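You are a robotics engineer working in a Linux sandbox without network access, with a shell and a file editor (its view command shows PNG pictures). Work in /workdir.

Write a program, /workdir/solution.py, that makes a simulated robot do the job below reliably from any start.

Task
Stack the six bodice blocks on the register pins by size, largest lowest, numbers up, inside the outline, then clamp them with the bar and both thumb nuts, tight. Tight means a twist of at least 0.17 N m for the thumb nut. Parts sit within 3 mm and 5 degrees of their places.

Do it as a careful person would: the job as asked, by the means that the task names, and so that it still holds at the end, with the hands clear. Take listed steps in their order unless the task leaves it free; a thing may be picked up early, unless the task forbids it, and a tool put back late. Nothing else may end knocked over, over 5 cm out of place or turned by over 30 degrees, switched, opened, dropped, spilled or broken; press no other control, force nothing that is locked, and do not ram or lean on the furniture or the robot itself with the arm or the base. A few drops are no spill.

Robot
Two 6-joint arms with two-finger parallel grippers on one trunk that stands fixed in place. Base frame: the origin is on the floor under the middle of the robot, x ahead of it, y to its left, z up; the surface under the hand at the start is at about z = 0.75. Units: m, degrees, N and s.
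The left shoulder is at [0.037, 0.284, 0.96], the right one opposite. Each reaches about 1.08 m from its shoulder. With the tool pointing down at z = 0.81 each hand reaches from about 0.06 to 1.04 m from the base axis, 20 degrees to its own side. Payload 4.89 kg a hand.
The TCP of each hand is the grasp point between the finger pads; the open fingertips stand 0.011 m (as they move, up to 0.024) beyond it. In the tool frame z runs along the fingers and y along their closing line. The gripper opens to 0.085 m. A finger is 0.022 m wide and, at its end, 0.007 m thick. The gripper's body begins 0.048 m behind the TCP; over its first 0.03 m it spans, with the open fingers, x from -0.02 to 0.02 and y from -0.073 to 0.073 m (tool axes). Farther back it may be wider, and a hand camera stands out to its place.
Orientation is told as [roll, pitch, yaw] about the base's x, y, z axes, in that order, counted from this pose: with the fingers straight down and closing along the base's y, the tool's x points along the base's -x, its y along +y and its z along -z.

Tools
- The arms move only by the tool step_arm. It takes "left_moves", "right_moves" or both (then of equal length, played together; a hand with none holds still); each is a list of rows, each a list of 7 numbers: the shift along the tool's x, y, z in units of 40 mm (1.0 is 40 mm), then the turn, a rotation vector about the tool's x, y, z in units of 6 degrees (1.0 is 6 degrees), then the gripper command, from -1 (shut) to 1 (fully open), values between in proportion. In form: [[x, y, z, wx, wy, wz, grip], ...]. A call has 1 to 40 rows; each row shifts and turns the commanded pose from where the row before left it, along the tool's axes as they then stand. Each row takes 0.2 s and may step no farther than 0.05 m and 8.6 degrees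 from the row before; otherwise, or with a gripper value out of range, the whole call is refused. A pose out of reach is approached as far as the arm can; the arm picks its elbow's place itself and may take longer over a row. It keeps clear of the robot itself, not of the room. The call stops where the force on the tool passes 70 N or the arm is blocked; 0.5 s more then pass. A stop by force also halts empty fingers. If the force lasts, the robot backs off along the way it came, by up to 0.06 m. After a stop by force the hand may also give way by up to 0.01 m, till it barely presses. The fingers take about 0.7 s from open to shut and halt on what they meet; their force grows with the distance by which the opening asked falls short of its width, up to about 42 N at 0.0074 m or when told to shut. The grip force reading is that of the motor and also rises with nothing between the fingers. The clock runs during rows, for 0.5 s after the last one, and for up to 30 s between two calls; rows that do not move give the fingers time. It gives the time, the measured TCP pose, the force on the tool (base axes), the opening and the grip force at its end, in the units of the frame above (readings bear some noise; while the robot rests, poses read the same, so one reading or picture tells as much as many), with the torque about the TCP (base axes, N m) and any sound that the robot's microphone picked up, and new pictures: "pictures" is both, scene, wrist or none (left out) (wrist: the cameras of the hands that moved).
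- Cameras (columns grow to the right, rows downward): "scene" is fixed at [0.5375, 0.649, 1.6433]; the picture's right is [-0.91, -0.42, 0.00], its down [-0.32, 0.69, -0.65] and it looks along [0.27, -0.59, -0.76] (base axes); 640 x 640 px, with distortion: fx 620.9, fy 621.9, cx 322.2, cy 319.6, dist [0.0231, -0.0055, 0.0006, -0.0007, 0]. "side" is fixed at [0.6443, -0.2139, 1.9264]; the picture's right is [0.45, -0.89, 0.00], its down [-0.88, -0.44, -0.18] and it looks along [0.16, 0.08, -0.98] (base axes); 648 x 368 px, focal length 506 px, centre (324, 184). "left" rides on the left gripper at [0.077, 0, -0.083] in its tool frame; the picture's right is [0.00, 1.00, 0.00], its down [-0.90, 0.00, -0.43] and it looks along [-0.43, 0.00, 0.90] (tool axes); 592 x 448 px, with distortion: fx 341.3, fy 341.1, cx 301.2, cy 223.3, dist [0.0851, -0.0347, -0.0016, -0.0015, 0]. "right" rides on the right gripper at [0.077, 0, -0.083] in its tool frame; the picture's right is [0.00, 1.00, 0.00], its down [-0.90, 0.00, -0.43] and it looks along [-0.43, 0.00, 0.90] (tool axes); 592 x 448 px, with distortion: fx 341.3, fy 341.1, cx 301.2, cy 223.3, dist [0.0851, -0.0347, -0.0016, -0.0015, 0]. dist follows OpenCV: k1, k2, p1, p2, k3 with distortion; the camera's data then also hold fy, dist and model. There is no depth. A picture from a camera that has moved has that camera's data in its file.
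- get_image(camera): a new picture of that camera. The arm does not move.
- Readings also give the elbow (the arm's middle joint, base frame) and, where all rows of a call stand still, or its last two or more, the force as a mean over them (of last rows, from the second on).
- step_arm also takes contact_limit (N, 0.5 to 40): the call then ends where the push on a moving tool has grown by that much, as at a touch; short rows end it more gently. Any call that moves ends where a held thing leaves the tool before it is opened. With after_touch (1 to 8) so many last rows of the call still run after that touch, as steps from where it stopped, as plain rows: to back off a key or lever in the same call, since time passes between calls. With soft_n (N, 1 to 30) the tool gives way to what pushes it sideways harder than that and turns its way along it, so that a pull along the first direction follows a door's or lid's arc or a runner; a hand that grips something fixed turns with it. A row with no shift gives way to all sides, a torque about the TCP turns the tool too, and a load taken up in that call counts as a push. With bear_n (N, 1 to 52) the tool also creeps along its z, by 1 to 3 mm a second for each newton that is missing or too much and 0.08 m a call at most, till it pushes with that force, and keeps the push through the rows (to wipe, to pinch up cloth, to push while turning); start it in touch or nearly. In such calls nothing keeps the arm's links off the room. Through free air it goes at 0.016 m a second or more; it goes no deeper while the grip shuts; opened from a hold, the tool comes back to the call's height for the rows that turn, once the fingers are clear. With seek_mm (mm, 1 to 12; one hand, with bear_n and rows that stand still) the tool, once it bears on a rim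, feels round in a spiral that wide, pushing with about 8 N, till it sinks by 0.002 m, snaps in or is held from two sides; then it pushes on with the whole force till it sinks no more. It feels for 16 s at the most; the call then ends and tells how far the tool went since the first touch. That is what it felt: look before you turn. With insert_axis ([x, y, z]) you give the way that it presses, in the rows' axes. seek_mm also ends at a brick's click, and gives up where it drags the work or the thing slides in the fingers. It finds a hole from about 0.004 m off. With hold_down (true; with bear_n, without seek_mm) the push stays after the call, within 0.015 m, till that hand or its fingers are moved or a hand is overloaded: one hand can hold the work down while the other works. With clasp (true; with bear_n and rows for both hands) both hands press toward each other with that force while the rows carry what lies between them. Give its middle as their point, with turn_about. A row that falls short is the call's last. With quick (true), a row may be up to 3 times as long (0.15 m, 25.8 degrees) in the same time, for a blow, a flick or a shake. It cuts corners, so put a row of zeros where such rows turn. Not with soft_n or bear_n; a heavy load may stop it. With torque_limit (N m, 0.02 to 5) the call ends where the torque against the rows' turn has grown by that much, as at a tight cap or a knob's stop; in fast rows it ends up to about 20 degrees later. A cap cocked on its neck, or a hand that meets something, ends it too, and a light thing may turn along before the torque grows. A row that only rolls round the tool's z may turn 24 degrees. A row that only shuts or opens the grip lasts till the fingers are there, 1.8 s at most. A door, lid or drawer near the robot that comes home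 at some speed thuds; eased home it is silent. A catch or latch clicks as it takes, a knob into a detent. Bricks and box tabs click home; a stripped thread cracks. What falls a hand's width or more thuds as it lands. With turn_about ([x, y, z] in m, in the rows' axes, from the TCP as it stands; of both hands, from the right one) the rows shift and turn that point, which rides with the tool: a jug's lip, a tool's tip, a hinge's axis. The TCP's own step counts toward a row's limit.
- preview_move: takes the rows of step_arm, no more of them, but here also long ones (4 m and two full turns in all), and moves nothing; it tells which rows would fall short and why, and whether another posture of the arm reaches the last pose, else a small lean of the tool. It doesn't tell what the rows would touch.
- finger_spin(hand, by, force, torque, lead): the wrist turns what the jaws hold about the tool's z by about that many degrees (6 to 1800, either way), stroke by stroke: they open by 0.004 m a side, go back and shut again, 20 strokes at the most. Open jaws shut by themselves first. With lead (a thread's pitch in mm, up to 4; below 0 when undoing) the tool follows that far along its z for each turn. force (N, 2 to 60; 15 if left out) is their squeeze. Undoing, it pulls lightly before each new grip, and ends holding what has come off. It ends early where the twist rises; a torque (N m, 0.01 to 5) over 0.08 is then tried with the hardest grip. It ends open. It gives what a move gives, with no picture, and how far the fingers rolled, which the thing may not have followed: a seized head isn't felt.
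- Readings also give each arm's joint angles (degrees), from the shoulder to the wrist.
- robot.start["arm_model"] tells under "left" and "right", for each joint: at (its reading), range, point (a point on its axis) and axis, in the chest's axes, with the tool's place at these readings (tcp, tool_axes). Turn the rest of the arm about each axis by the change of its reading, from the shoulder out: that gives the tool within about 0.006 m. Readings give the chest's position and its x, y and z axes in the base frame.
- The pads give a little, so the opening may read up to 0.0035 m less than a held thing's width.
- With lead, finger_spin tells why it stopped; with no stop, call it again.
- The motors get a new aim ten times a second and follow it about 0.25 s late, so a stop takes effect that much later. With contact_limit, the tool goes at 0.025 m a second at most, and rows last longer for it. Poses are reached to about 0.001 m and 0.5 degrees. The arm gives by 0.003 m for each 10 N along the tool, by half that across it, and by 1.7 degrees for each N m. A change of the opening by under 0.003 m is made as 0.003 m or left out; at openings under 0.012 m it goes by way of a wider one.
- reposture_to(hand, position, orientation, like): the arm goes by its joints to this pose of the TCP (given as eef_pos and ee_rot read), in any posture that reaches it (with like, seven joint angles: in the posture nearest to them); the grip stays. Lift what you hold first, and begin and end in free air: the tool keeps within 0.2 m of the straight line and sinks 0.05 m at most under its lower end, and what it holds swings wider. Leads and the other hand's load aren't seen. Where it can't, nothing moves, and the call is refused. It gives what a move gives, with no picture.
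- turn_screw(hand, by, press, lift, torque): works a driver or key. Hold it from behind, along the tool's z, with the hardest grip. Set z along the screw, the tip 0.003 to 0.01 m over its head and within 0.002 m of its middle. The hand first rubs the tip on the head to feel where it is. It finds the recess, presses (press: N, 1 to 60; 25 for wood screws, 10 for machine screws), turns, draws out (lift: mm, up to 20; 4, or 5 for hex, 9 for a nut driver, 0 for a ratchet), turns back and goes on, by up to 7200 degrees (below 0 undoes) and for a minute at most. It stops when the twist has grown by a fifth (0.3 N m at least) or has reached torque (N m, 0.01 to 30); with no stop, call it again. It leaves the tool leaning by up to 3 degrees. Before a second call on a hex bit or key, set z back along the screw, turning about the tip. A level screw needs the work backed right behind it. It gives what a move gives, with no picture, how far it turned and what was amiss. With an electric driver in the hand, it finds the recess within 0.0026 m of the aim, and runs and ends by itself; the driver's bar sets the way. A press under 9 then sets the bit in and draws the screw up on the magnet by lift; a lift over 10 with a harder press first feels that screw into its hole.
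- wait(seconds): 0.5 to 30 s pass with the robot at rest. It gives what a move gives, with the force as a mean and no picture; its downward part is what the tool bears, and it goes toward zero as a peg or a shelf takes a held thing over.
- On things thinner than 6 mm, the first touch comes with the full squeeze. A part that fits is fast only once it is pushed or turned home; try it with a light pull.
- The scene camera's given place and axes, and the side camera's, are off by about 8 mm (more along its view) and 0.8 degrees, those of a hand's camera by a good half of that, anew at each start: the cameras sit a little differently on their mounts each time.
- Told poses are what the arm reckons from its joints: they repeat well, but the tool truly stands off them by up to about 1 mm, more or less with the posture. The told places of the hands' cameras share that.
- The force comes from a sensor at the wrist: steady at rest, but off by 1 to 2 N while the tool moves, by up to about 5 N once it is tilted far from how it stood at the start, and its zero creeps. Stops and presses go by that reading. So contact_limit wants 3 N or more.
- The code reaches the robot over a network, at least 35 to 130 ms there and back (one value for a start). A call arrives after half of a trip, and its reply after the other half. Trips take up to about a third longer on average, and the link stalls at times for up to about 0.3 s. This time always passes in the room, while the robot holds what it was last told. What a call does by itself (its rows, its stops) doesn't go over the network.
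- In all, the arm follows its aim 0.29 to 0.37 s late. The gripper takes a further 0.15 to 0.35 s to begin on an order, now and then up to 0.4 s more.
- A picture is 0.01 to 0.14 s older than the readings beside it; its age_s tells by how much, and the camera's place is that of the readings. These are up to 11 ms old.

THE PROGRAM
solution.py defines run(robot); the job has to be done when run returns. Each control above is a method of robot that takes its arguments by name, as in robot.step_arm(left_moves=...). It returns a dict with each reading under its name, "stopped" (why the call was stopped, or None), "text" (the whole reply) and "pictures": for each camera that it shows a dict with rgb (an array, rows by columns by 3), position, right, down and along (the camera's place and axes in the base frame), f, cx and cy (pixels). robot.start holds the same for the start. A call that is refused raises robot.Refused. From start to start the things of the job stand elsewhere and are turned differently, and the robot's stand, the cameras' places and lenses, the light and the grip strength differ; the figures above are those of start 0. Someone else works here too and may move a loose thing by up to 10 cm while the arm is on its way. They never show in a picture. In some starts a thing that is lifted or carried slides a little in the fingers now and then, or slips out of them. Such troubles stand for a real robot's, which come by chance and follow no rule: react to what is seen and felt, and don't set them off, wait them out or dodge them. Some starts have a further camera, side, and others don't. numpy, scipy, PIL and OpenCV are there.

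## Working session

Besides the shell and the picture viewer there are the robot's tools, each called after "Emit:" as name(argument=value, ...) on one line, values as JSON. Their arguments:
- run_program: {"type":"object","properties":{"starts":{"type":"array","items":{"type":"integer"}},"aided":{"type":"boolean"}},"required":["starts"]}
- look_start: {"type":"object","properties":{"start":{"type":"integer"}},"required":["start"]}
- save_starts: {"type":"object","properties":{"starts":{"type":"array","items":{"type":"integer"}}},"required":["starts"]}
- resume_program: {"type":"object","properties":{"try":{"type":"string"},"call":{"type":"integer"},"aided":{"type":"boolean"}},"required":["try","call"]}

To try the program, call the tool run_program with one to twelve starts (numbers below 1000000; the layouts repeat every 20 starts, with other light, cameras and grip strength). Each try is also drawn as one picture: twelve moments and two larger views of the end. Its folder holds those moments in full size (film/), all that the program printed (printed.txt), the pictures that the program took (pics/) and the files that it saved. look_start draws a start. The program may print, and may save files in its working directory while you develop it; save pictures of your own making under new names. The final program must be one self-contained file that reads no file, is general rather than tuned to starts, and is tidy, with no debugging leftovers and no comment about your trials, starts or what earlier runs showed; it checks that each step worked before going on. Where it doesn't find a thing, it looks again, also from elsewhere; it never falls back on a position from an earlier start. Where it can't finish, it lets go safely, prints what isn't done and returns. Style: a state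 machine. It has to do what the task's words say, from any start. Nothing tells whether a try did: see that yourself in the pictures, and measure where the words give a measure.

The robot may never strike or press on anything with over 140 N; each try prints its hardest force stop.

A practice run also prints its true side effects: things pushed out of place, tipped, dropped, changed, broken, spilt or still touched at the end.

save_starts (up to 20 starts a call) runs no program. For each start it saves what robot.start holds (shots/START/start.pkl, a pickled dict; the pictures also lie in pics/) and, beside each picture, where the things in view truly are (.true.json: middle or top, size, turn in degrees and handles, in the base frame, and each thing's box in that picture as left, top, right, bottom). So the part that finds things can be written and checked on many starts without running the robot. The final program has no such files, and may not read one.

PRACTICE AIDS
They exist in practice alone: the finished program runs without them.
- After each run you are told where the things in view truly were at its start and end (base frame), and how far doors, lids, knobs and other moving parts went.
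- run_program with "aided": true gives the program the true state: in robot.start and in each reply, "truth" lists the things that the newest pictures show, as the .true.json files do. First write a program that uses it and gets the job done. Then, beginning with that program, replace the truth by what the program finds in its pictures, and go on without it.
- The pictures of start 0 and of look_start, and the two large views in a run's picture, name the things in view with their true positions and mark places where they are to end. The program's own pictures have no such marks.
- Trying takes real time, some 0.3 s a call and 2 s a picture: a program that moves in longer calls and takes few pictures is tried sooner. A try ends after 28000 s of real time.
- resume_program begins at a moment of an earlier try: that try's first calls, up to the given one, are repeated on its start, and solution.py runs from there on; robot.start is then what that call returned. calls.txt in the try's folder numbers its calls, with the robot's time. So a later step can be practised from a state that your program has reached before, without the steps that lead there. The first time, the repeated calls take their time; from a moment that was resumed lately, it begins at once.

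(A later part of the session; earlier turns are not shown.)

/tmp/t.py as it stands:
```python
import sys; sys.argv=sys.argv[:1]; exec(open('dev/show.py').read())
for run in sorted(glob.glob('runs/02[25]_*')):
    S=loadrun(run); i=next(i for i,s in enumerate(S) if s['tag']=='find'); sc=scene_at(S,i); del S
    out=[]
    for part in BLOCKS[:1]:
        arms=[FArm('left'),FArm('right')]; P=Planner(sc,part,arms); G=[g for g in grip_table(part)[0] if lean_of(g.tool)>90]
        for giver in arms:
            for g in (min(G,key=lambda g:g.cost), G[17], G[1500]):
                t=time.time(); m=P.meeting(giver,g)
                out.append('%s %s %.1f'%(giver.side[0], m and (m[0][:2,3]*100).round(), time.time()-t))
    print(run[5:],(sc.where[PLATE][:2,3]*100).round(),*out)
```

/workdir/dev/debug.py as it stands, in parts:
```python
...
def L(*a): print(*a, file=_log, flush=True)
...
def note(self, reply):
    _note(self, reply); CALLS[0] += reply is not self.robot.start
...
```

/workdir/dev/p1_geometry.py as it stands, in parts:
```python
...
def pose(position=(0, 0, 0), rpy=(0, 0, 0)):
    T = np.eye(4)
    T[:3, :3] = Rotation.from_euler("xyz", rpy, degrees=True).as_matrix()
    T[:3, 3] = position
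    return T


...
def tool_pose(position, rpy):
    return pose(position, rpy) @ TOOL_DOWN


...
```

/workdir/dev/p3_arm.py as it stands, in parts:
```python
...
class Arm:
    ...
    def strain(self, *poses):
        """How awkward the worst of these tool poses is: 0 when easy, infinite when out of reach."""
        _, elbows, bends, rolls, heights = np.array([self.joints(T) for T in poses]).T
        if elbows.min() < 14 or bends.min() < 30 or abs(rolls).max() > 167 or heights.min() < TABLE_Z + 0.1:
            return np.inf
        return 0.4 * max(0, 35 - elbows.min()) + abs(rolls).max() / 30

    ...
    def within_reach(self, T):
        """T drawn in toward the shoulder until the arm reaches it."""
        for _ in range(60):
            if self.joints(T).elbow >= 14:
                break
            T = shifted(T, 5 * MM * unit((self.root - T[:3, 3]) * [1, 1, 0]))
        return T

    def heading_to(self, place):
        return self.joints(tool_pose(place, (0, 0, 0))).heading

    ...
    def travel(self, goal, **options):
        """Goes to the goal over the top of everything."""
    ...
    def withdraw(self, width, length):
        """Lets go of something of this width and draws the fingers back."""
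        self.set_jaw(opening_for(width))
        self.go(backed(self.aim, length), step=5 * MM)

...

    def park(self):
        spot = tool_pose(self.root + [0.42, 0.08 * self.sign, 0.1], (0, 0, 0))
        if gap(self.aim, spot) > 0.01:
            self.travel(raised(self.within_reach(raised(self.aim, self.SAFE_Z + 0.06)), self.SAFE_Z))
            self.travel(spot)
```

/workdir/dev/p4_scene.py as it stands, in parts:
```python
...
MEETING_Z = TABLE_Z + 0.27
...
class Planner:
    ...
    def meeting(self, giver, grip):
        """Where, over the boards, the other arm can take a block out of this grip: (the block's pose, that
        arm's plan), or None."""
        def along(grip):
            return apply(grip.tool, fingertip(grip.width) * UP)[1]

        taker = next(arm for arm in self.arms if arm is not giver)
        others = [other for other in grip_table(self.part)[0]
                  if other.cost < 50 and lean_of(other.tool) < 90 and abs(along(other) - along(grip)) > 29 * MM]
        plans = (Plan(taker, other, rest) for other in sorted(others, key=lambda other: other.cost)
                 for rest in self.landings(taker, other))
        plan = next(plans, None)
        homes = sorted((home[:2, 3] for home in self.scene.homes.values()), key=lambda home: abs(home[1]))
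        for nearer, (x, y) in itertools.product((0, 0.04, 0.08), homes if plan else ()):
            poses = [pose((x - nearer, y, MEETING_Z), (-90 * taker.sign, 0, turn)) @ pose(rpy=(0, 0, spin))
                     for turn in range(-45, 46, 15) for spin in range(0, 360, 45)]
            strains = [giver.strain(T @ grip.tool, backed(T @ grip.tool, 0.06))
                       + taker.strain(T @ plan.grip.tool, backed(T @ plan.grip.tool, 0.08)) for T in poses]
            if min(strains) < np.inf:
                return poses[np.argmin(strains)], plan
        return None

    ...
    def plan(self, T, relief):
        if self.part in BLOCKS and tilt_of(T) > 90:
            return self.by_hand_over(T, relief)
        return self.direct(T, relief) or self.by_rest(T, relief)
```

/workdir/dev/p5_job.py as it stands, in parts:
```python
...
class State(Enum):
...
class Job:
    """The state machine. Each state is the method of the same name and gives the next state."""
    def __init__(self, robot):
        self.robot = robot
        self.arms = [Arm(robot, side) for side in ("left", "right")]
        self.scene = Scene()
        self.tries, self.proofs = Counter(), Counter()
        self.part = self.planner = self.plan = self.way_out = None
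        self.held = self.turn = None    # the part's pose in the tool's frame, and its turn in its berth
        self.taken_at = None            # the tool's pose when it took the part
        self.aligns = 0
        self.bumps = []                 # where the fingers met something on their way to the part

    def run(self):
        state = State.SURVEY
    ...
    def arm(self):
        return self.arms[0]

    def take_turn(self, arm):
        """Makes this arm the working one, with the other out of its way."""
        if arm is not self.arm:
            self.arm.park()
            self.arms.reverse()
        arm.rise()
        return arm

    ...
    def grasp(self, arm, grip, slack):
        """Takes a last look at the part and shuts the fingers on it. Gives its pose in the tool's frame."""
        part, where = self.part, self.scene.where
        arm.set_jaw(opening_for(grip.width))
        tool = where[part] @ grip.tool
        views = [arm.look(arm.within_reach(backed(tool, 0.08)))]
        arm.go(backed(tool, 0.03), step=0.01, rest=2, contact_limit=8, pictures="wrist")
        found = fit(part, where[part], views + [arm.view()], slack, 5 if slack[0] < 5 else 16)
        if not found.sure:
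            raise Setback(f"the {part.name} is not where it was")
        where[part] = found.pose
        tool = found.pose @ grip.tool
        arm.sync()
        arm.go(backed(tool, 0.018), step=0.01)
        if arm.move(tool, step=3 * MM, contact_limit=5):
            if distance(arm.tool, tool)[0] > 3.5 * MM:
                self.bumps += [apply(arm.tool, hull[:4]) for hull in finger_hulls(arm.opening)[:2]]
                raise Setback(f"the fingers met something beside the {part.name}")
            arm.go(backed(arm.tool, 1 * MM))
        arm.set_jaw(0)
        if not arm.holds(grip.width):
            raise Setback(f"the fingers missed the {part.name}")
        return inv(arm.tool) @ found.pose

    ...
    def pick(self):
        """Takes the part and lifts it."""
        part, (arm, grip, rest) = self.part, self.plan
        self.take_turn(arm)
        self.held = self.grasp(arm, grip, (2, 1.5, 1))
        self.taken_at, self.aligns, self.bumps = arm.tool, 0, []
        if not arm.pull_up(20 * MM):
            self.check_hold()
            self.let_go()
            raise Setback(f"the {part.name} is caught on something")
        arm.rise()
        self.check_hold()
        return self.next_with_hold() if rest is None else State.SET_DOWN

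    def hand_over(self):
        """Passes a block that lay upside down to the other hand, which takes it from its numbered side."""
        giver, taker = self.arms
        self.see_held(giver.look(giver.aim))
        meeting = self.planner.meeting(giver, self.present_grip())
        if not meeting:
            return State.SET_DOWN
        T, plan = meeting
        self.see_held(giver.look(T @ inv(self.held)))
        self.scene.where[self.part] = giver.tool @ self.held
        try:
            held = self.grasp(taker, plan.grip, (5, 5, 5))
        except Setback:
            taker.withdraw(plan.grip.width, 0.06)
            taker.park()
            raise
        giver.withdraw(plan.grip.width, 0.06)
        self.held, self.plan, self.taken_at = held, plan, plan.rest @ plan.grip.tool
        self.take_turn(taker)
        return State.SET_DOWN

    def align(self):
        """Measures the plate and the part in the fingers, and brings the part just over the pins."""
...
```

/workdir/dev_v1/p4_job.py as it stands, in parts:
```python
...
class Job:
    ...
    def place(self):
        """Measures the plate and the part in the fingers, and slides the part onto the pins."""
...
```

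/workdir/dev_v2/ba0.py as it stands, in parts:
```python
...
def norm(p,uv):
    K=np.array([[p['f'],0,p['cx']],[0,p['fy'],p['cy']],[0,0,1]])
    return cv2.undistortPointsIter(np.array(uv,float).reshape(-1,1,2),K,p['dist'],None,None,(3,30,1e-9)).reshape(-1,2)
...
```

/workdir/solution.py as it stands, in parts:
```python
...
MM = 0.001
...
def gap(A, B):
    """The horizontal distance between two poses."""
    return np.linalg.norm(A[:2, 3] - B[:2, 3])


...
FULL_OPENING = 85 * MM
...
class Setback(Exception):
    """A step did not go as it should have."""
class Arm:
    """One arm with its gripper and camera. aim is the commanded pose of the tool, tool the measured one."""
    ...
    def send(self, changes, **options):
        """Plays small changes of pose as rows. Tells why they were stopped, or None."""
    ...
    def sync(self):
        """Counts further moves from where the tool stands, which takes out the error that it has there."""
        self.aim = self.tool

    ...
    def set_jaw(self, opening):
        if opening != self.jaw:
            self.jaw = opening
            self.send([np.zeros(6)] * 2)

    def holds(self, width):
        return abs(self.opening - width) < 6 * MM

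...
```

```bash
cd /workdir; python3 - <<'E'
def sub(f, a, b, n=1):
    s=open(f).read(); assert s.count(a)>=1, (f,a); assert n!=1 or s.count(a)==1, (f,a,s.count(a)); open(f,'w').write(s.replace(a,b))
s='dev/p4_scene.py'
sub(s,'''        homes = sorted((home[:2, 3] for home in self.scene.homes.values()), key=lambda home: abs(home[1]))
        for nearer, (x, y) in itertools.product((0, 0.04, 0.08), homes if plan else ()):
            poses = [pose((x - nearer, y, MEETING_Z), (-90 * taker.sign, 0, turn)) @ pose(rpy=(0, 0, spin))
                     for turn in range(-45, 46, 15) for spin in range(0, 360, 45)]
''','''        row = np.median([home[0, 3] for home in self.scene.homes.values()])
        for x, y in itertools.product(row - np.arange(0, 0.13, 0.03), (0, 0.1, -0.1, 0.2, -0.2) if plan else ()):
            poses = [pose((x, y, MEETING_Z), (-90 * taker.sign, 0, turn)) @ pose(rpy=(0, 0, spin))
                     for turn in range(-50, 51, 10) for spin in range(0, 360, 45)]
''')
a='dev/p3_arm.py'
sub(a,"bends.min() < 30","bends.min() < 22")
sub(a,"return 0.4 * max(0, 35 - elbows.min()) + abs(rolls).max() / 30","return 0.4 * max(0, 35 - min(elbows.min(), bends.min())) + abs(rolls).max() / 30")
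sub(a,'''    def park(self):''','''    def stand_by(self, place):
        """Goes to this arm's own side of a place."""
        spot = place + [-0.05, 0.22 * self.sign, 0]
        self.travel(self.within_reach(tool_pose(spot, (0, 0, self.heading_to(spot)))))

    def park(self):''')
j='dev/p5_job.py'
sub(j,'''        try:
            held = self.grasp(taker, plan.grip, (5, 5, 5))
        except Setback:
            taker.withdraw(plan.grip.width, 0.06)
            taker.park()
            raise
        giver.withdraw(plan.grip.width, 0.06)
        self.held, self.plan, self.taken_at = held, plan, plan.rest @ plan.grip.tool
        self.take_turn(taker)
        return State.SET_DOWN
''','''        taker.stand_by(T[:3, 3])
        try:
            self.held = self.grasp(taker, plan.grip, (5, 5, 5))
            self.plan, self.taken_at = plan, plan.rest @ plan.grip.tool
            self.arms.reverse()
        finally:
            idle = self.arms[1]
            idle.withdraw(plan.grip.width, 0.06)
            idle.stand_by(T[:3, 3])
            idle.park()
        return State.SET_DOWN
''')
E
python3 /tmp/t.py
```

```text
022_start101 [83. 20.] l [82. 20.] 0.1 l [82. 10.] 0.1 l [82. 10.] 0.1 r [ 82. -20.] 0.1 r [ 82. -10.] 0.1 r [82.  0.] 0.1
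022_start114 [91. 18.] l [77. 10.] 0.1 l [77.  0.] 0.1 l [77.  0.] 0.0 r [ 77. -10.] 0.1 r [77.  0.] 0.0 r [77.  0.] 0.0
022_start116 [83. 26.] l [79. 20.] 0.1 l [79. 10.] 0.1 l [79. 10.] 0.1 r [79. 20.] 0.1 r [ 79. -10.] 0.1 r [79.  0.] 0.1
022_start118 [79. 15.] l [77. 10.] 0.1 l [77.  0.] 0.1 l [77.  0.] 0.1 r [ 77. -10.] 0.1 r [77.  0.] 0.0 r [77.  0.] 0.0
022_start120 [83. 10.] l [80. 20.] 0.1 l [80. 10.] 0.1 l [80. 10.] 0.1 r [80. 20.] 0.1 r [ 80. -10.] 0.1 r [80.  0.] 0.1
022_start122 [73.  9.] l [70.  0.] 0.1 l [70.  0.] 0.1 l [70.  0.] 0.1 r [70.  0.] 0.1 r [70.  0.] 0.1 r [70.  0.] 0.1
022_start124 [79. 20.] l [77. 10.] 0.1 l [77.  0.] 0.1 l [77.  0.] 0.1 r [ 77. -10.] 0.1 r [77.  0.] 0.1 r [77.  0.] 0.1
022_start125 [74. 25.] l [72. 10.] 0.1 l [72.  0.] 0.1 l [72.  0.] 0.1 r [72. 10.] 0.1 r [72.  0.] 0.1 r [72.  0.] 0.1
022_start127 [69. 10.] l [67.  0.] 0.1 l [67.  0.] 0.1 l [67.  0.] 0.1 r [67.  0.] 0.1 r [67.  0.] 0.0 r [67.  0.] 0.0
022_start128 [77. 10.] l [76. 10.] 0.1 l [76.  0.] 0.1 l [76.  0.] 0.1 r [76. 10.] 0.1 r [76.  0.] 0.1 r [76.  0.] 0.1
022_start129 [78. 25.] l [77. 10.] 0.1 l [77.  0.] 0.1 l [77.  0.] 0.1 r [77. 10.] 0.1 r [77.  0.] 0.1 r [77.  0.] 0.1
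022_start130 [82. 15.] l [82. 20.] 0.1 l [82. 10.] 0.1 l [82. 10.] 0.1 r [ 82. -20.] 0.2 r [ 82. -10.] 0.1 r [82.  0.] 0.1
025_start124 [79. 20.] l [77. 10.] 0.1 l [77.  0.] 0.1 l [77.  0.] 0.1 r [ 77. -10.] 0.1 r [77.  0.] 0.1 r [77.  0.] 0.1
025_start130 [82. 15.] l [82. 20.] 0.1 l [82. 10.] 0.1 l [82. 10.] 0.1 r [ 82. -20.] 0.1 r [ 82. -10.] 0.1 r [82.  0.] 0.1
025_start141 [83. 20.] l [82. 20.] 0.1 l [82. 10.] 0.1 l [82. 10.] 0.1 r [ 82. -20.] 0.1 r [ 82. -10.] 0.1 r [82.  0.] 0.1
025_start143 [72. 14.] l [71.  0.] 0.1 l [71.  0.] 0.1 l [71.  0.] 0.1 r [71.  0.] 0.0 r [71.  0.] 0.0 r [71.  0.] 0.1
025_start146 [81. 10.] l [82. 20.] 0.1 l [82. 10.] 0.1 l [82. 10.] 0.1 r [ 82. -20.] 0.2 r [ 82. -10.] 0.1 r [82.  0.] 0.1
025_start151 [71. 25.] l [71.  0.] 0.1 l [71.  0.] 0.1 l [71.  0.] 0.1 r [71.  0.] 0.1 r [71.  0.] 0.1 r [71.  0.] 0.1
025_start152 [71. 16.] l [72. 10.] 0.1 l [72.  0.] 0.1 l [72.  0.] 0.1 r [72. 10.] 0.1 r [72.  0.] 0.1 r [72.  0.] 0.1
025_start153 [73. 19.] l [72. 10.] 0.1 l [72.  0.] 0.1 l [72.  0.] 0.1 r [72. 10.] 0.1 r [72.  0.] 0.1 r [72.  0.] 0.1
025_start154 [91. 18.] l [77. 10.] 0.1 l [77.  0.] 0.1 l [77.  0.] 0.1 r [ 77. -10.] 0.1 r [77.  0.] 0.0 r [77.  0.] 0.0
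025_start155 [79. 23.] l [82. 20.] 0.1 l [82. 10.] 0.1 l [82. 10.] 0.1 r [ 82. -20.] 0.1 r [ 82. -10.] 0.1 r [82.  0.] 0.1
025_start157 [67. 19.] l [67.  0.] 0.1 l [67.  0.] 0.1 l [67.  0.] 0.1 r [67.  0.] 0.0 r [67.  0.] 0.1 r [67.  0.] 0.1
025_start159 [73. 10.] l [72. 10.] 0.1 l [72.  0.] 0.1 l [72.  0.] 0.1 r [72. 10.] 0.1 r [72.  0.] 0.1 r [72.  0.] 0.1
```

```bash
cd /workdir; python3 - <<'E'
def sub(f, a, b, n=1):
    s=open(f).read(); assert s.count(a)>=1, (f,a); assert n!=1 or s.count(a)==1, (f,a,s.count(a)); open(f,'w').write(s.replace(a,b))
j='dev/p5_job.py'
sub(j,"self.taken_at, self.aligns, self.bumps = arm.tool, 0, []","self.taken_at, self.aligns = arm.tool, 0")
sub(j,'''        arm.set_jaw(0)
        if not arm.holds(grip.width):''','''        self.bumps = []
        arm.set_jaw(0)
        if not arm.holds(grip.width):''')
E
cat > dev/stress.py <<'E'

# ---- practice only: drops each part once on purpose, and leaves out the tightening ----
_rng = [None]; _plan = {}; _legs = Counter()
_go = Arm.go
def go(self, goal, step=0.04, rest=0, **o):
    j = JOB[0]
    if _rng[0] is None: _rng[0] = np.random.default_rng(int(abs(self.robot.start['pictures']['left']['f']) * 1000) + SEED)
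    r = _rng[0]
    if j.held is not None and STATE[0] == 'align' and self is j.arm and gap(self.aim, goal) > 0.03:
        leg = _plan.setdefault(j.part, r.choice([1, 2], p=[0.7, 0.3])); _legs[j.part] += 1
        if _legs[j.part] == leg:
            rows = self.rows(goal, step); k = int(r.integers(0, len(rows))); width = j.plan.grip.width
            grip = 2 * min(FULL_OPENING, width + r.uniform(2, 12) * MM) / FULL_OPENING - 1
            spin = np.r_[0, 0, 0, np.radians(r.uniform(-4, 4, 3))]
            rows = [(c, -1) for c in rows[:k]] + [(c + spin * (i > 0), grip) for i, c in enumerate((rows + [np.zeros(6)] * 3)[k:k + 3])]
            rows = [[*(c[:3] / 0.04).tolist(), *(np.degrees(c[3:]) / 6 * min(1, 8.4 / max(1e-9, np.degrees(np.linalg.norm(c[3:]))))).tolist(), float(g)] for c, g in rows]
            self.note(self.robot.step_arm(**{f"{self.side}_moves": rows})); self.sync()
            self.send([np.zeros(6)] * 4)
            L(f"  DROP {j.part.name} #{CALLS[0]} leg {leg} row {k} at {(self.tool[:3,3]*1000).round()} w {self.opening}")
            raise Setback("dropped on purpose")
    return _go(self, goal, step, rest, **o)
Arm.go = go
def tighten(self):
    self.proofs[self.part] = 2; return State.CHOOSE
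Job.tighten = tighten
E
cat > build.sh <<'E'
#!/bin/sh
cd /workdir; cat dev/p[0-9]_*.py > solution.py
[ "$1" = final ] || cat dev/debug.py >> solution.py
[ "$1" = stress ] && { echo "SEED = ${2:-0}" >> solution.py; cat dev/stress.py >> solution.py; }
python3 -m py_compile solution.py && wc -l solution.py
E
cat > dev/brief.py <<'E'
# usage: brief.py prefix : one line for each drop and what followed
import sys,glob,re
for d in sorted(glob.glob(f'runs/{sys.argv[1]}*')):
    Ls=open(d+'/log.txt').read().split('\n'); out=[]; cur=None; part=None; last=''
    print('==',d[5:],open(d+'/printed.txt').read().strip().split('\n')[-1][:60])
    for n,l in enumerate(Ls,1):
        m=re.match(r'([A-Z_]+) (.*) #(\d+) t(\d+)',l)
        if m:
            if m[2]!=part and cur is not None: print('  ',' '.join(cur)); cur=None
            part=m[2]
            if cur is not None and m[1]!='RECOVER': cur.append(m[1][:2] if m[1] not in('PRESS',) else 'PRESS')
        if l.startswith('  DROP') or 'left the tool' in l and '!!' in l:
            if cur is None: cur=[f'{n}:{part}']
            cur.append('<drop>' if 'DROP' in l else '<SLIP>')
        elif '!!' in l and 'on purpose' not in l:
            if cur is None: cur=[f'{n}:{part}']
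            cur.append('!'+l[14:60].replace('the ','')+'!')
        m=re.match(r'    (best_fit|fit|fit_nut) .* sup (\S+) .*? (\[[^\]]*\]) yaw \S+ tilt (\S+)',l)
        if m: last=f"({float(m[4]):.0f}deg z{float(m[3].strip('[]').split()[2]):.0f})"
        if cur is not None and l.startswith('    plan'): cur.append(last+('rest' if 'rest [' in l else ''))
        if cur is not None and l.startswith('    search') : cur.append('sweep')
        if 'Traceback' in l: print('   TRACEBACK',n)
    if cur: print('  ',' '.join(cur))
E
./build.sh stress 1; python3 dev/brief.py 025
```

```text
1759 solution.py
== 025_start124 Done: the stack is clamped and both nuts are tight.
== 025_start130 Done: the stack is clamped and both nuts are tight.
== 025_start141 Done: the stack is clamped and both nuts are tight.
== 025_start143 Done: the stack is clamped and both nuts are tight.
== 025_start146 Not done: the block 12 is not in place; the block 10 is not 
   94:block 12 <SLIP> FI sweep FI sweep FI sweep FI sweep FI sweep FI sweep FI sweep FI sweep FI sweep FI sweep FI !left arm did not get there: it fell short'! FI
== 025_start151 Done: the stack is clamped and both nuts are tight.
   116:block 10 <SLIP> FI (17deg z773) PI AL IN CH
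== 025_start152 Done: the stack is clamped and both nuts are tight.
== 025_start153 Done: the stack is clamped and both nuts are tight.
== 025_start154 Done: the stack is clamped and both nuts are tight.
== 025_start155 Done: the stack is clamped and both nuts are tight.
== 025_start157 Done: the stack is clamped and both nuts are tight.
== 025_start159 Done: the stack is clamped and both nuts are tight.
```

Emit:
run_program(starts=[200,202,205,214])

```text
start 200: the program ran to its end; ended at 1582 s after 688 calls; force stops 0; side effects: none; picture: runs/027_start200/film.png
truly, at the start (base frame, m): register plate middle [0.835, 0.092, 0.785], turned -94.0 degrees; bodice block middle [0.849, 0.32, 0.77], turned -92.0 degrees; bodice block middle [0.808, -0.05, 0.77], turned -91.0 degrees; bodice block middle [0.85, 0.232, 0.77], turned -88.0 degrees; bodice block middle [0.808, -0.233, 0.77], turned -90.0 degrees; bodice block middle [0.844, 0.417, 0.77], turned -87.0 degrees; bodice block middle [0.806, -0.138, 0.77], turned -86.0 degrees; clamp bar middle [0.743, 0.279, 0.771], turned 1.0 degrees; thumb nut middle [0.716, 0.107, 0.757], turned 68.0 degrees; thumb nut middle [0.705, -0.074, 0.766], turned -105.0 degrees; top rail middle [0.738, -0.425, 0.772], turned -90.0 degrees; bar parts board middle [0.817, 0.321, 0.758], turned -89.0 degrees; binding reel middle [0.841, -0.342, 0.786], turned 0.0 degrees; binding reel middle [0.841, -0.396, 0.786], turned 0.0 degrees; binding reel middle [0.841, -0.45, 0.786], turned 0.0 degrees; reel parts board middle [0.798, -0.45, 0.758], turned -90.0 degrees
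truly, at the end (base frame, m): register plate middle [0.835, 0.092, 0.785], turned -94.0 degrees; bodice block middle [0.844, 0.091, 0.769], turned -94.0 degrees; bodice block middle [0.843, 0.092, 0.775], turned -94.0 degrees; bodice block middle [0.841, 0.092, 0.781], turned -94.0 degrees; bodice block middle [0.841, 0.093, 0.787], turned -94.0 degrees; bodice block middle [0.842, 0.094, 0.793], turned -93.0 degrees; bodice block middle [0.841, 0.094, 0.799], turned -94.0 degrees; clamp bar middle [0.833, 0.101, 0.806], turned -94.0 degrees; thumb nut middle [0.716, 0.107, 0.757], turned 68.0 degrees; thumb nut middle [0.804, -0.095, 0.771], turned -60.0 degrees; top rail middle [0.738, -0.425, 0.772], turned -90.0 degrees; end knob middle [0.738, -0.568, 0.769], turned -90.0 degrees; reel parts board middle [0.798, -0.45, 0.758], turned -90.0 degrees
align: dropped on purpose
align: dropped on purpose
align: dropped on purpose
align: dropped on purpose
align: dropped on purpose
align: dropped on purpose
align: dropped on purpose
align: dropped on purpose
solution.py:1281: UserWarning: Gimbal lock detected. Setting third angle to zero since it is not possible to uniquely determine all angles.
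  state = getattr(self, state.name.lower())()
pick: the right arm did not get there: stopped in row 3 (right hand): the held thing left the tool; the commanded pose is now the measured one
Not done: the first thumb nut is not in place; the second thumb nut is not in place; the first thumb nut is not tight; the second thumb nut is not tight

start 202: the program ran to its end; ended at 1215 s after 552 calls; force stops 0; side effects: none; picture: runs/027_start202/film.png
truly, at the start (base frame, m): register plate middle [0.73, 0.08, 0.785], turned -90.0 degrees; bodice block middle [0.781, 0.33, 0.77], turned -86.0 degrees; bodice block middle [0.706, -0.054, 0.77], turned -91.0 degrees; bodice block middle [0.791, 0.242, 0.77], turned -82.0 degrees; bodice block middle [0.709, -0.237, 0.77], turned -90.0 degrees; bodice block middle [0.766, 0.425, 0.77], turned -81.0 degrees; bodice block middle [0.705, -0.142, 0.77], turned -86.0 degrees; clamp bar middle [0.68, 0.278, 0.771], turned 7.0 degrees; thumb nut middle [0.578, -0.077, 0.766], turned 139.0 degrees; thumb nut middle [0.629, -0.178, 0.766], turned -103.0 degrees; binding reel middle [0.741, -0.396, 0.786], turned 0.0 degrees; binding reel middle [0.741, -0.342, 0.786], turned 0.0 degrees; binding reel middle [0.741, -0.45, 0.786], turned 0.0 degrees; top rail middle [0.638, -0.425, 0.772], turned -90.0 degrees; binding reel middle [0.741, -0.504, 0.786], turned 0.0 degrees; reel parts board middle [0.698, -0.45, 0.758], turned -90.0 degrees
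truly, at the end (base frame, m): register plate middle [0.73, 0.079, 0.785], turned -90.0 degrees; bodice block middle [0.737, 0.08, 0.769], turned -90.0 degrees; bodice block middle [0.737, 0.08, 0.775], turned -90.0 degrees; bodice block middle [0.737, 0.081, 0.781], turned -90.0 degrees; bodice block middle [0.736, 0.082, 0.787], turned -90.0 degrees; bodice block middle [0.736, 0.082, 0.793], turned -91.0 degrees; bodice block middle [0.734, 0.082, 0.799], turned -90.0 degrees; clamp bar middle [0.746, 0.17, 0.754], turned 91.0 degrees; thumb nut middle [0.578, -0.077, 0.766], turned 139.0 degrees; thumb nut middle [0.629, -0.178, 0.766], turned -103.0 degrees; top rail middle [0.638, -0.425, 0.772], turned -90.0 degrees; end knob middle [0.638, -0.568, 0.769], turned -90.0 degrees; reel parts board middle [0.698, -0.45, 0.758], turned -90.0 degrees; binding reel middle [0.741, -0.504, 0.786], turned 0.0 degrees; binding reel middle [0.741, -0.45, 0.786], turned 0.0 degrees; binding reel middle [0.741, -0.558, 0.786], turned 0.0 degrees
align: dropped on purpose
align: dropped on purpose
align: dropped on purpose
align: dropped on purpose
align: dropped on purpose
align: dropped on purpose
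align: dropped on purpose
Not done: the clamp bar is not in place; the first thumb nut is not in place; the second thumb nut is not in place; the first thumb nut is not tight; the second thumb nut is not tight

start 205: the program ran to its end; ended at 1320 s after 585 calls; force stops 0; side effects: none; picture: runs/027_start205/film.png
truly, at the start (base frame, m): register plate middle [0.74, 0.24, 0.785], turned -90.0 degrees; bodice block middle [0.762, 0.471, 0.77], turned -99.0 degrees; bodice block middle [0.726, 0.094, 0.77], turned -91.0 degrees; bodice block middle [0.752, 0.383, 0.77], turned -95.0 degrees; bodice block middle [0.727, -0.089, 0.77], turned -90.0 degrees; bodice block middle [0.769, 0.567, 0.77], turned -94.0 degrees; bodice block middle [0.725, 0.006, 0.77], turned -86.0 degrees; clamp bar middle [0.652, 0.444, 0.771], turned -6.0 degrees; thumb nut middle [0.616, 0.044, 0.766], turned 67.0 degrees; thumb nut middle [0.607, -0.04, 0.766], turned -17.0 degrees; top rail middle [0.638, -0.275, 0.772], turned -90.0 degrees; binding reel middle [0.741, -0.192, 0.786], turned 0.0 degrees; nut parts board middle [0.697, 0.002, 0.758], turned -89.0 degrees; binding reel middle [0.741, -0.246, 0.786], turned 0.0 degrees; bar parts board middle [0.73, 0.475, 0.758], turned -96.0 degrees; binding reel middle [0.741, -0.3, 0.786], turned 0.0 degrees
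truly, at the end (base frame, m): register plate middle [0.74, 0.24, 0.785], turned -90.0 degrees; bodice block middle [0.747, 0.24, 0.769], turned -90.0 degrees; bodice block middle [0.748, 0.24, 0.775], turned -90.0 degrees; bodice block middle [0.747, 0.242, 0.781], turned -90.0 degrees; bodice block middle [0.746, 0.243, 0.787], turned -90.0 degrees; bodice block middle [0.745, 0.243, 0.793], turned -89.0 degrees; bodice block middle [0.745, 0.244, 0.799], turned -91.0 degrees; clamp bar middle [0.737, 0.25, 0.806], turned 89.0 degrees; thumb nut middle [0.764, 0.25, 0.823], turned 77.0 degrees; thumb nut middle [0.71, 0.25, 0.823], turned -141.0 degrees; end knob middle [0.638, -0.418, 0.769], turned -90.0 degrees; binding reel middle [0.741, -0.408, 0.786], turned 0.0 degrees; top rail middle [0.638, -0.275, 0.772], turned -90.0 degrees; bar parts board middle [0.73, 0.475, 0.758], turned -96.0 degrees; binding reel middle [0.741, -0.354, 0.786], turned 0.0 degrees; reel rack base middle [0.75, -0.585, 0.767], turned -90.0 degrees
align: dropped on purpose
align: dropped on purpose
find: there is no way to take the block 16
find: there is no way to take the block 16
find: there is no way to take the block 16
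find: there is no way to take the block 16
find: there is no way to take the block 16
align: dropped on purpose
align: dropped on purpose
align: dropped on purpose
align: dropped on purpose
align: dropped on purpose
align: dropped on purpose
align: dropped on purpose
Done: the stack is clamped and both nuts are tight.

start 214: the program ran to its end; ended at 561 s after 248 calls; force stops 0; side effects: none; picture: runs/027_start214/film.png
truly, at the start (base frame, m): register plate middle [0.908, 0.192, 0.785], turned 87.0 degrees; bodice block middle [0.798, 0.443, 0.77], turned -93.0 degrees; bodice block middle [0.779, 0.05, 0.77], turned -92.0 degrees; bodice block middle [0.797, 0.354, 0.77], turned -89.0 degrees; bodice block middle [0.777, -0.134, 0.77], turned -91.0 degrees; bodice block middle [0.796, 0.539, 0.77], turned -88.0 degrees; bodice block middle [0.776, -0.038, 0.77], turned -87.0 degrees; clamp bar middle [0.691, 0.404, 0.771], turned 0.0 degrees; thumb nut middle [0.672, 0.043, 0.766], turned -90.0 degrees; thumb nut middle [0.62, 0.041, 0.757], turned -86.0 degrees; top rail middle [0.688, -0.325, 0.772], turned -90.0 degrees; binding reel middle [0.791, -0.242, 0.786], turned 0.0 degrees; bar parts board middle [0.766, 0.444, 0.758], turned -90.0 degrees; binding reel middle [0.791, -0.296, 0.786], turned 0.0 degrees; nut parts board middle [0.748, -0.042, 0.758], turned -90.0 degrees; reel parts board middle [0.748, -0.35, 0.758], turned -90.0 degrees
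truly, at the end (base frame, m): register plate middle [0.908, 0.193, 0.785], turned 86.0 degrees; bodice block middle [0.901, 0.194, 0.769], turned 86.0 degrees; bodice block middle [0.902, 0.193, 0.775], turned 86.0 degrees; bodice block middle [0.893, 0.112, 0.765], turned 71.0 degrees; bodice block middle [0.777, -0.134, 0.77], turned -91.0 degrees; bodice block middle [0.796, 0.539, 0.77], turned -88.0 degrees; bodice block middle [0.776, -0.038, 0.77], turned -87.0 degrees; clamp bar middle [0.691, 0.404, 0.771], turned 0.0 degrees; thumb nut middle [0.672, 0.043, 0.766], turned -90.0 degrees; thumb nut middle [0.62, 0.041, 0.757], turned -86.0 degrees; end knob middle [0.688, -0.468, 0.769], turned -90.0 degrees; top rail middle [0.688, -0.325, 0.772], turned -90.0 degrees; binding reel middle [0.791, -0.458, 0.786], turned 0.0 degrees; bar parts board middle [0.766, 0.444, 0.758], turned -90.0 degrees; binding reel middle [0.791, -0.404, 0.786], turned 0.0 degrees; reel parts board middle [0.748, -0.35, 0.758], turned -90.0 degrees
align: dropped on purpose
align: dropped on purpose
pick: the left arm did not get there: stopped in row 1 (left hand): the held thing left the tool; the commanded pose is now the measured one
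align: dropped on purpose
pick: the fingers missed the block 14
recover: the left arm did not get there: it fell short
find: there is no way to take the block 14
find: there is no way to take the block 14
find: there is no way to take the block 14
find: there is no way to take the block 14
find: there is no way to take the block 14
Not done: the block 14 is not in place; the block 12 is not in place; the block 10 is not in place; the block 8 is not in place; the clamp bar is not in place; the first thumb nut is not in place; the second thumb nut is not in place; the first thumb nut is not tight; the second thumb nut is not tight
```

```bash
cd /workdir; rm -rf runs/027*/pics; python3 dev/brief.py 027
```

```text
== 027_start200 Not done: the first thumb nut is not in place; the second th
   22:block 18 <drop> FI DR FI DR FI DR FI (18deg z769) PI AL IN CH
   100:block 16 <drop> FI (9deg z769) PI AL AL SE FI (0deg z773) PI AL IN CH
   174:block 14 <drop> FI (9deg z770) PI AL IN CH
   221:block 12 <drop> FI (13deg z773) PI AL IN CH
   267:block 10 <drop> FI DR FI (10deg z769) PI AL IN CH
   318:block 8 <drop> FI (14deg z768) PI AL IN CH
   365:clamp bar <drop> FI (1deg z767) PI AL IN CH
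   406:first thumb nut <drop> FI (180deg z766)rest PI SE FI (90deg z771)rest PI SE FI (91deg z771)rest PI SE FI (91deg z770)rest PI SE FI (90deg z771)rest PI SE FI (90deg z771)rest PI SE FI (90deg z771)rest PI <SLIP> FI (91deg z771)rest PI SE FI (90deg z771)rest PI SE FI (90deg z771)rest PI SE FI (90deg z771)rest PI SE FI
== 027_start202 Not done: the clamp bar is not in place; the first thumb nut
   22:block 18 <drop> FI (16deg z776) PI AL IN CH
   71:block 16 <drop> FI (8deg z770) PI AL IN CH
   118:block 14 <drop> FI (9deg z774) PI AL IN CH
   164:block 12 <drop> FI (5deg z769) PI AL IN CH
   210:block 10 <drop> FI (8deg z769) PI AL IN CH
   270:block 8 <drop> FI sweep FI (16deg z772) PI AL IN CH
   339:clamp bar <drop> FI sweep FI sweep FI sweep FI sweep FI sweep FI sweep FI sweep FI sweep FI sweep FI sweep FI sweep FI
== 027_start205 Done: the stack is clamped and both nuts are tight.
   22:block 18 <drop> FI DR FI (11deg z770) PI AL IN CH
   73:block 16 <drop> FI !there is no way to take block 16')! FI !there is no way to take block 16')! FI !there is no way to take block 16')! FI !there is no way to take block 16')! FI !there is no way to take block 16')! FI DR FI (0deg z772) PI AL IN CH
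   145:block 14 <drop> FI DR FI (9deg z769) PI AL IN CH
   197:block 12 <drop> FI (10deg z769) PI AL IN CH
   244:block 10 <drop> FI (173deg z764) PI HA SE FI (0deg z773) PI AL IN CH
   309:block 8 <drop> FI sweep FI (180deg z759) PI HA SE FI (0deg z774) PI AL IN CH
   383:clamp bar <drop> FI (16deg z775) PI AL IN CH
   425:first thumb nut <drop> FI (42deg z765) PI AL IN CH
   457:second thumb nut <drop> FI (7deg z774) PI AL IN CH
== 027_start214 Not done: the block 14 is not in place; the block 12 is not 
   22:block 18 <drop> FI (13deg z764) PI AL IN CH
   69:block 16 <drop> FI (12deg z765) PI <SLIP> FI (13deg z766) PI AL IN CH
   148:block 14 <drop> FI (16deg z767) PI !fingers missed block 14')! !left arm did not get there: it fell short'! FI DR FI !there is no way to take block 14')! FI DR FI !there is no way to take block 14')! FI DR FI !there is no way to take block 14')! FI !there is no way to take block 14')! FI !there is no way to take block 14')! FI DR FI
```

```bash
cd /workdir; sed -n 406,440p runs/027_start200/log.txt | grep -v "^    #" | cut -c1-260; echo; sed -n 339,365p runs/027_start202/log.txt | cut -c1-170; echo; sed -n 73,84p runs/027_start205/log.txt | cut -c1-170; echo;  sed -n 148,215p runs/027_start214/log.txt | grep -v "^    fit.*sup 0.[0-4]" | cut -c1-190
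```

```text
  DROP first thumb nut #447 leg 1 row 3 at [803.  32. 886.] w 0.0
  !! Setback('dropped on purpose')
RECOVER first thumb nut #447 t953
FIND first thumb nut #448 t955
    fit_nut first thumb nut [156, 157, 158, 159] sup 0.72 h 0.91 w 0.66 vis 0.96 [844.6  47.7 766.3] yaw 180.0 tilt 179.5 d [0. 0. 0. 0. 0. 0.]
    plan right rpy [ -1. -45. 105.] grip [180.  45.  75.] [ -2.6  -9.6 -26. ] joints [11. 39. 45. 96.  1.] rest [811.1 -91.6 771. ] yaw -60.0 tilt 90.0 cpu 5.4
PICK first thumb nut #453 t972
    fit first thumb nut [160, 161] sup 0.72 h 0.91 w 0.68 vis 1.00 [844.8  47.2 766.4] yaw 179.9 tilt 179.7 d [ 0.2 -0.5  0.  -0.3  0.2 -0.2]
SET_DOWN first thumb nut #465 t1004
FIND first thumb nut #472 t1025
    fit_nut first thumb nut [162, 163, 164, 165] sup 0.69 h 0.71 w 0.62 vis 1.00 [813.7 -93.9 771.2] yaw 77.8 tilt 89.6 d [0. 0. 0. 0. 0. 0.]
    plan right rpy [  -0.    0. -148.] grip [-180.   90.    0.] [-22.1   0.   -4.7] joints [  14.   60.   89. -162.    1.] rest [811.1 -91.6 771. ] yaw 45.0 tilt 90.0 cpu 4.1
PICK first thumb nut #477 t1046
    fit first thumb nut [166, 167] sup 0.71 h 0.83 w 0.69 vis 1.00 [813.8 -93.7 771.7] yaw 88.9 tilt 89.7 d [ 0.2  0.2  0.4 -0.1  0.1  1.1]
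SET_DOWN first thumb nut #487 t1069
FIND first thumb nut #494 t1082
    fit_nut first thumb nut [168, 169, 170, 171] sup 0.69 h 0.67 w 0.61 vis 1.00 [811.1 -91.1 770.9] yaw -159.3 tilt 90.8 d [0. 0. 0. 0. 0. 0.]
    plan right rpy [ 0.  1. 31.] grip [  0. -90.   0.] [-22.1   0.   -4.7] joints [14. 59. 90. 17.  1.] rest [811.1 -91.6 771. ] yaw 45.0 tilt 90.0 cpu 4.3
PICK first thumb nut #499 t1104
    fit first thumb nut [172, 173] sup 0.74 h 0.95 w 0.74 vis 1.00 [811.2 -91.2 770.7] yaw 142.7 tilt 90.1 d [ 0.1 -0.1 -0.2  0.3 -0.6 -0.8]
SET_DOWN first thumb nut #509 t1128
FIND first thumb nut #516 t1142
    fit_nut first thumb nut [174, 175, 176, 177] sup 0.71 h 0.73 w 0.62 vis 1.00 [811.1 -90.9 770.5] yaw -166.1 tilt 90.8 d [0. 0. 0. 0. 0. 0.]

  DROP clamp bar #341 leg 1 row 7 at [734.  62. 886.] w 0.0
  !! Setback('dropped on purpose')
RECOVER clamp bar #341 t701
FIND clamp bar #342 t703
    fit clamp bar [136, 137, 138] sup 0.17 h 0.11 w 0.14 vis 1.00 [736.1  61.9 775.8] yaw 70.3 tilt 2.9 d [ 0.  -0.6  0.8 -1.3 -2.6  0.7]
    fit clamp bar [136, 137, 138] sup 0.30 h 0.30 w 0.21 vis 1.00 [741.6 170.  773. ] yaw 91.2 tilt 3.2 d [-0.5 -0.5 -2.  -3.1  0.7  1.1]
    fit clamp bar [136, 137, 138] sup 0.32 h 0.05 w 0.28 vis 1.00 [742.  152.1 771.6] yaw 89.7 tilt 0.7 d [-0.1 -0.4 -3.4  0.6 -0.2 -0.3]
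    fit clamp bar [136, 137, 138] sup 0.30 h 0.21 w 0.11 vis 1.00 [740.6 159.1 773.4] yaw 91.1 tilt 0.9 d [ 1.2  0.6 -1.6 -0.9 -0.   1.1]
    fit clamp bar [136, 137, 138] sup 0.34 h 0.30 w 0.15 vis 1.00 [719.6  62.2 774.3] yaw 85.0 tilt 11.5 d [ 0.2 -0.3 -0.7 10.8  4.1  0.4]
    fit clamp bar [136, 137, 138] sup 0.23 h 0.22 w 0.17 vis 1.00 [734.  168.2 771.8] yaw 89.7 tilt 5.3 d [ 2.7  1.7 -3.2 -4.3  3.  -0.4]
    fit clamp bar [136, 137, 138] sup 0.31 h 0.06 w 0.27 vis 1.00 [734.8 150.5 773.4] yaw 89.6 tilt 6.6 d [ 1.5  0.  -1.6  6.6  0.4 -0.3]
    best_fit clamp bar [136, 137, 138] sup 0.34 h 0.30 w 0.14 vis 1.00 [719.4  62.1 774.6] yaw 85.0 tilt 12.2 d [-0.2 -0.1  0.3  0.6  0.5  0.2]
    best_fit clamp bar [136, 137, 138] sup 0.34 h 0.34 w 0.23 vis 1.00 [741.4 169.9 772.4] yaw 91.0 tilt 11.0 d [-0.1 -0.1 -0.7 -7.9 -1.2  0. ]
    best_fit clamp bar [136, 137, 138] sup 0.30 h 0.21 w 0.11 vis 1.00 [740.8 159.3 773.1] yaw 91.2 tilt 0.8 d [ 0.2  0.2 -0.2  0.1  0.   0.1]
    best_fit clamp bar [136, 137, 138] sup 0.38 h 0.15 w 0.26 vis 1.00 [740.1 151.  771.5] yaw 90.4 tilt 12.8 d [-1.9 -1.1 -0.1 11.9  3.1  1.1]
    search [139, 140, 141, 142, 143, 144, 145, 146, 147, 148, 149, 150] 
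       register plate [726.4  89.1 765.9] yaw -90.1 tilt 0.3 
       clamp bar [715.9 103.7 775.3] yaw 89.5 tilt 0.1
FIND clamp bar #360 t743
    fit clamp bar [151, 152, 153] sup 0.47 h 0.36 w 0.27 vis 1.00 [713.4 103.6 778.3] yaw 90.5 tilt 3.4 d [-2.5 -0.   2.9 -2.6 -2.1  1.1]
    fit clamp bar [151, 152, 153] sup 0.49 h 0.26 w 0.34 vis 1.00 [719.2  99.7 777.1] yaw 89.0 tilt 2.1 d [-0.3  0.1  2.1  1.8  1.1 -1. ]
    fit clamp bar [151, 152, 153] sup 0.43 h 0.26 w 0.31 vis 1.00 [746.6  98.5 774.9] yaw 89.8 tilt 1.9 d [ 1.  -1.2 -0.1  1.8 -0.8 -0.2]
    fit clamp bar [151, 152, 153] sup 0.30 h 0.28 w 0.14 vis 1.00 [739.2 162.  772.8] yaw 92.1 tilt 2.1 d [ 1.   0.4 -2.2 -1.2  1.7  2.1]
    fit clamp bar [151, 152, 153] sup 0.24 h 0.25 w 0.10 vis 1.00 [735.3 150.  773.2] yaw 90.1 tilt 11.9 d [ 1.1  2.3 -1.8 11.8 -0.9  0. ]
    fit clamp bar [151, 152, 153] sup 0.28 h 0.30 w 0.12 vis 1.00 [731.1 168.1 773.6] yaw 91.6 tilt 7.6 d [ 1.6  0.4 -1.4  6.3  4.2  1.8]
    fit clamp bar [151, 152, 153] sup 0.36 h 0.22 w 0.33 vis 1.00 [729.  152.  771.6] yaw 89.8 tilt 2.1 d [ 1.6  0.3 -3.4 -1.9 -0.9 -0.2]
    best_fit clamp bar [151, 152, 153] sup 0.49 h 0.24 w 0.35 vis 1.00 [718.9  99.9 777.5] yaw 88.8 tilt 2.4 d [-0.4  0.2  0.3 -0.   0.5 -0.1]

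  DROP block 16 #100 leg 1 row 2 at [773. 169. 885.] w 0.0
  !! Setback('dropped on purpose')
RECOVER block 16 #100 t239
FIND block 16 #101 t240
    fit block 16 [49, 50, 51] sup 0.42 h 0.39 w 0.38 vis 1.00 [758.8 176.  772.2] yaw -84.7 tilt 15.3 d [ 0.8 -1.9 -0.8 15.  -2.8  6. ]
    fit block 16 [49, 50, 51] sup 0.44 h 0.35 w 0.34 vis 1.00 [735.4 250.1 772.3] yaw -90.6 tilt 7.4 d [ 1.3 -1.7 -0.7  6.8 -2.8 -0.7]
    fit block 16 [49, 50, 51] sup 0.32 h 0.07 w 0.15 vis 1.00 [721.3  11.3 768.2] yaw -87.7 tilt 2.8 d [ 1.2 -4.6 -4.8  2.6  1.2  2.3]
    fit block 16 [49, 50, 51] sup 0.40 h 0.41 w 0.34 vis 1.00 [759.1 176.  772.5] yaw -84.6 tilt 13.6 d [ 0.4 -1.8 -0.5 13.6 -0.3  0.3]
    fit block 16 [49, 50, 51] sup 0.25 h 0.14 w 0.23 vis 1.00 [749.5 175.  773.1] yaw -85.1 tilt 9.3 d [ 2.8 -0.9  0.1  9.3 -0.6 -0.3]
    fit block 16 [49, 50, 51] sup 0.47 h 0.43 w 0.42 vis 1.00 [735.6 249.7 773.1] yaw -90.1 tilt 7.3 d [-1.2 -0.2  0.1  7.  -2.1 -0.3]
    fit block 16 [49, 50, 51] sup 0.32 h 0.11 w 0.30 vis 1.00 [760.1 213.6 775.6] yaw 94.8 tilt 2.4 d [-0.7 -0.3  2.6 -1.4 -1.9 -0.2]
    fit block 16 [49, 50, 51] sup 0.35 h 0.11 w 0.30 vis 1.00 [711.3 233.2 766.5] yaw 84.4 tilt 178.6 d [ 0.8  0.2 -0.5  1.4  0.1 -0.6]

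  DROP block 14 #171 leg 1 row 18 at [904. 132. 884.] w 0.0
  !! Setback('dropped on purpose')
RECOVER block 14 #171 t387
FIND block 14 #172 t389
    fit block 14 [71, 72, 73] sup 0.60 h 0.64 w 0.57 vis 1.00 [906.7 110.3 766.9] yaw 66.1 tilt 13.3 d [-1.3 -1.  -6.1 13.3 -0.  -3.3]
    fit block 14 [71, 72, 73] sup 0.61 h 0.66 w 0.56 vis 1.00 [906.6 110.3 766.9] yaw 66.0 tilt 13.7 d [ 1.6  0.9 -6.1 13.7 -0.6  1.6]
    fit block 14 [71, 72, 73] sup 0.60 h 0.65 w 0.57 vis 1.00 [906.7 110.3 766.9] yaw 66.0 tilt 13.5 d [-0.3  0.9 -6.1 13.4 -0.7  1.5]
    fit block 14 [71, 72, 73] sup 0.50 h 0.33 w 0.33 vis 1.00 [908.3 180.9 779.2] yaw 86.1 tilt 4.2 d [-2.8 -0.5  6.2  3.9 -1.7  1.1]
    best_fit block 14 [71, 72, 73] sup 0.67 h 0.75 w 0.57 vis 1.00 [906.3 109.9 767.3] yaw 65.8 tilt 16.5 d [-0.3 -0.4  0.3  2.8 -0.5  0. ]
    plan left rpy [ 16.  -6. -26.] grip [  0. -12. -90.] [ 8.7 26.5 16.8] joints [-15.  50.  76. -11.   1.] rest False cpu 1.7
PICK block 14 #176 t397
    fit block 14 [74, 75] sup 0.80 h 0.78 w 0.79 vis 1.00 [906.4 109.8 767.2] yaw 65.7 tilt 17.0 d [ 0.1 -0.2 -0.   0.5  0.1 -0.1]
    #182 l t409 to [885.2 122.6 788.4] el 50 err [ 0.5  0.2  0.4 -0.1  0.1 -0.3] F [0.1, 0.0, 1.0] w 0.0685 g 0.2 5 
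  !! Setback('the fingers missed the block 14')
RECOVER block 14 #183 t411
    #185 l t415 to [884.3 116.1 816.9] el 49 err [ 1.3  5.4 -6.5 -0.   0.4  0.1] F [0.3, 0.4, 0.1] w 0.0285 g 0.2  
  !! Setback('the left arm did not get there: it fell short')
RECOVER block 14 #185 t415
FIND block 14 #187 t418
    fit block 14 [76, 77, 78] sup 0.79 h 0.74 w 0.73 vis 1.00 [915.7 123.9 772.2] yaw 73.7 tilt 0.2 d [ 0.4  0.1 -0.8 -0.1 -0.1 -1.3]
    fit block 14 [76, 77, 78] sup 0.79 h 0.74 w 0.73 vis 1.00 [915.7 123.9 772.2] yaw 73.7 tilt 0.2 d [ 0.1  0.1 -0.8 -0.1 -0.1 -1.3]
    fit block 14 [76, 77, 78] sup 0.79 h 0.74 w 0.73 vis 1.00 [915.7 123.9 772.2] yaw 73.7 tilt 0.2 d [-1.3  0.1 -0.8 -0.1 -0.1 -1.3]
    best_fit block 14 [76, 77, 78] sup 0.79 h 0.74 w 0.72 vis 1.00 [915.7 123.9 772.2] yaw 73.7 tilt 0.2 d [-0.1 -0.   0.1 -0.  -0.  -0. ]
DRAG block 14 #191 t426
    #195 l t437 to [908.7 135.  789.9] el 30 err [ 0.1 -0.2  5.9  0.   0.1 -0.2] F [-0.5, 0.3, 1.3] w 0.0 g 27.5 4 row 10 (left hand): the force on the tool changed by as much as 
    #196 l t440 to [887.6 113.6 795.8] el 36 err [ 0.6  0.2 -2.9 -0.  -0.2  0. ] F [2.3, 0.8, 2.8] w 0.0 g 23.5  
FIND block 14 #198 t443
    fit block 14 [79, 80, 81] sup 0.59 h 0.65 w 0.52 vis 1.00 [897.4 104.4 764.1] yaw 75.0 tilt 12.5 d [ 2.9  1.8 -8.1 12.7 -1.1  1.5]
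  !! Setback('there is no way to take the block 14')
RECOVER block 14 #202 t451
FIND block 14 #202 t451
    fit block 14 [82, 83, 84] sup 0.62 h 0.66 w 0.57 vis 1.00 [897.3 104.3 764.5] yaw 75.1 tilt 12.6 d [-0.1 -0.1  0.4  0.1  0.1  0.2]
DRAG block 14 #205 t458
    #209 l t470 to [890.  115.6 784.5] el 36 err [-1.  -0.3  9.  -0.   0.2  0.2] F [0.1, 0.2, 1.6] w 0.0 g 30.5 4 row 9 (left hand): the force on the tool changed by as much as w
    #210 l t472 to [889.   85.3 793.5] el 30 err [ 0.1  0.7 -8.1  0.   0.   0. ] F [0.5, 0.8, 0.8] w 0.0 g 30.5  
FIND block 14 #212 t476
    fit block 14 [85, 86, 87] sup 0.53 h 0.52 w 0.48 vis 1.00 [898.2 103.  765.1] yaw 73.5 tilt 10.2 d [ 0.1 -1.3 -7.9 10.1 -1.1 -1.3]
    fit block 14 [85, 86, 87] sup 0.64 h 0.75 w 0.58 vis 1.00 [897.9 102.3 764.4] yaw 73.7 tilt 15.1 d [ 2.5  2.  -8.6 15.1 -1.3 -1. ]
    fit block 14 [85, 86, 87] sup 0.53 h 0.19 w 0.36 vis 1.00 [911.  185.7 774.8] yaw 86.2 tilt 5.6 d [-0.4 -2.7  1.8  5.5 -1.3  1.2]
    fit block 14 [85, 86, 87] sup 0.51 h 0.30 w 0.15 vis 1.00 [908.8 183.1 777.8] yaw 85.3 tilt 3.9 d [-2.2 -1.2  4.8  3.5 -1.8  0.2]
```

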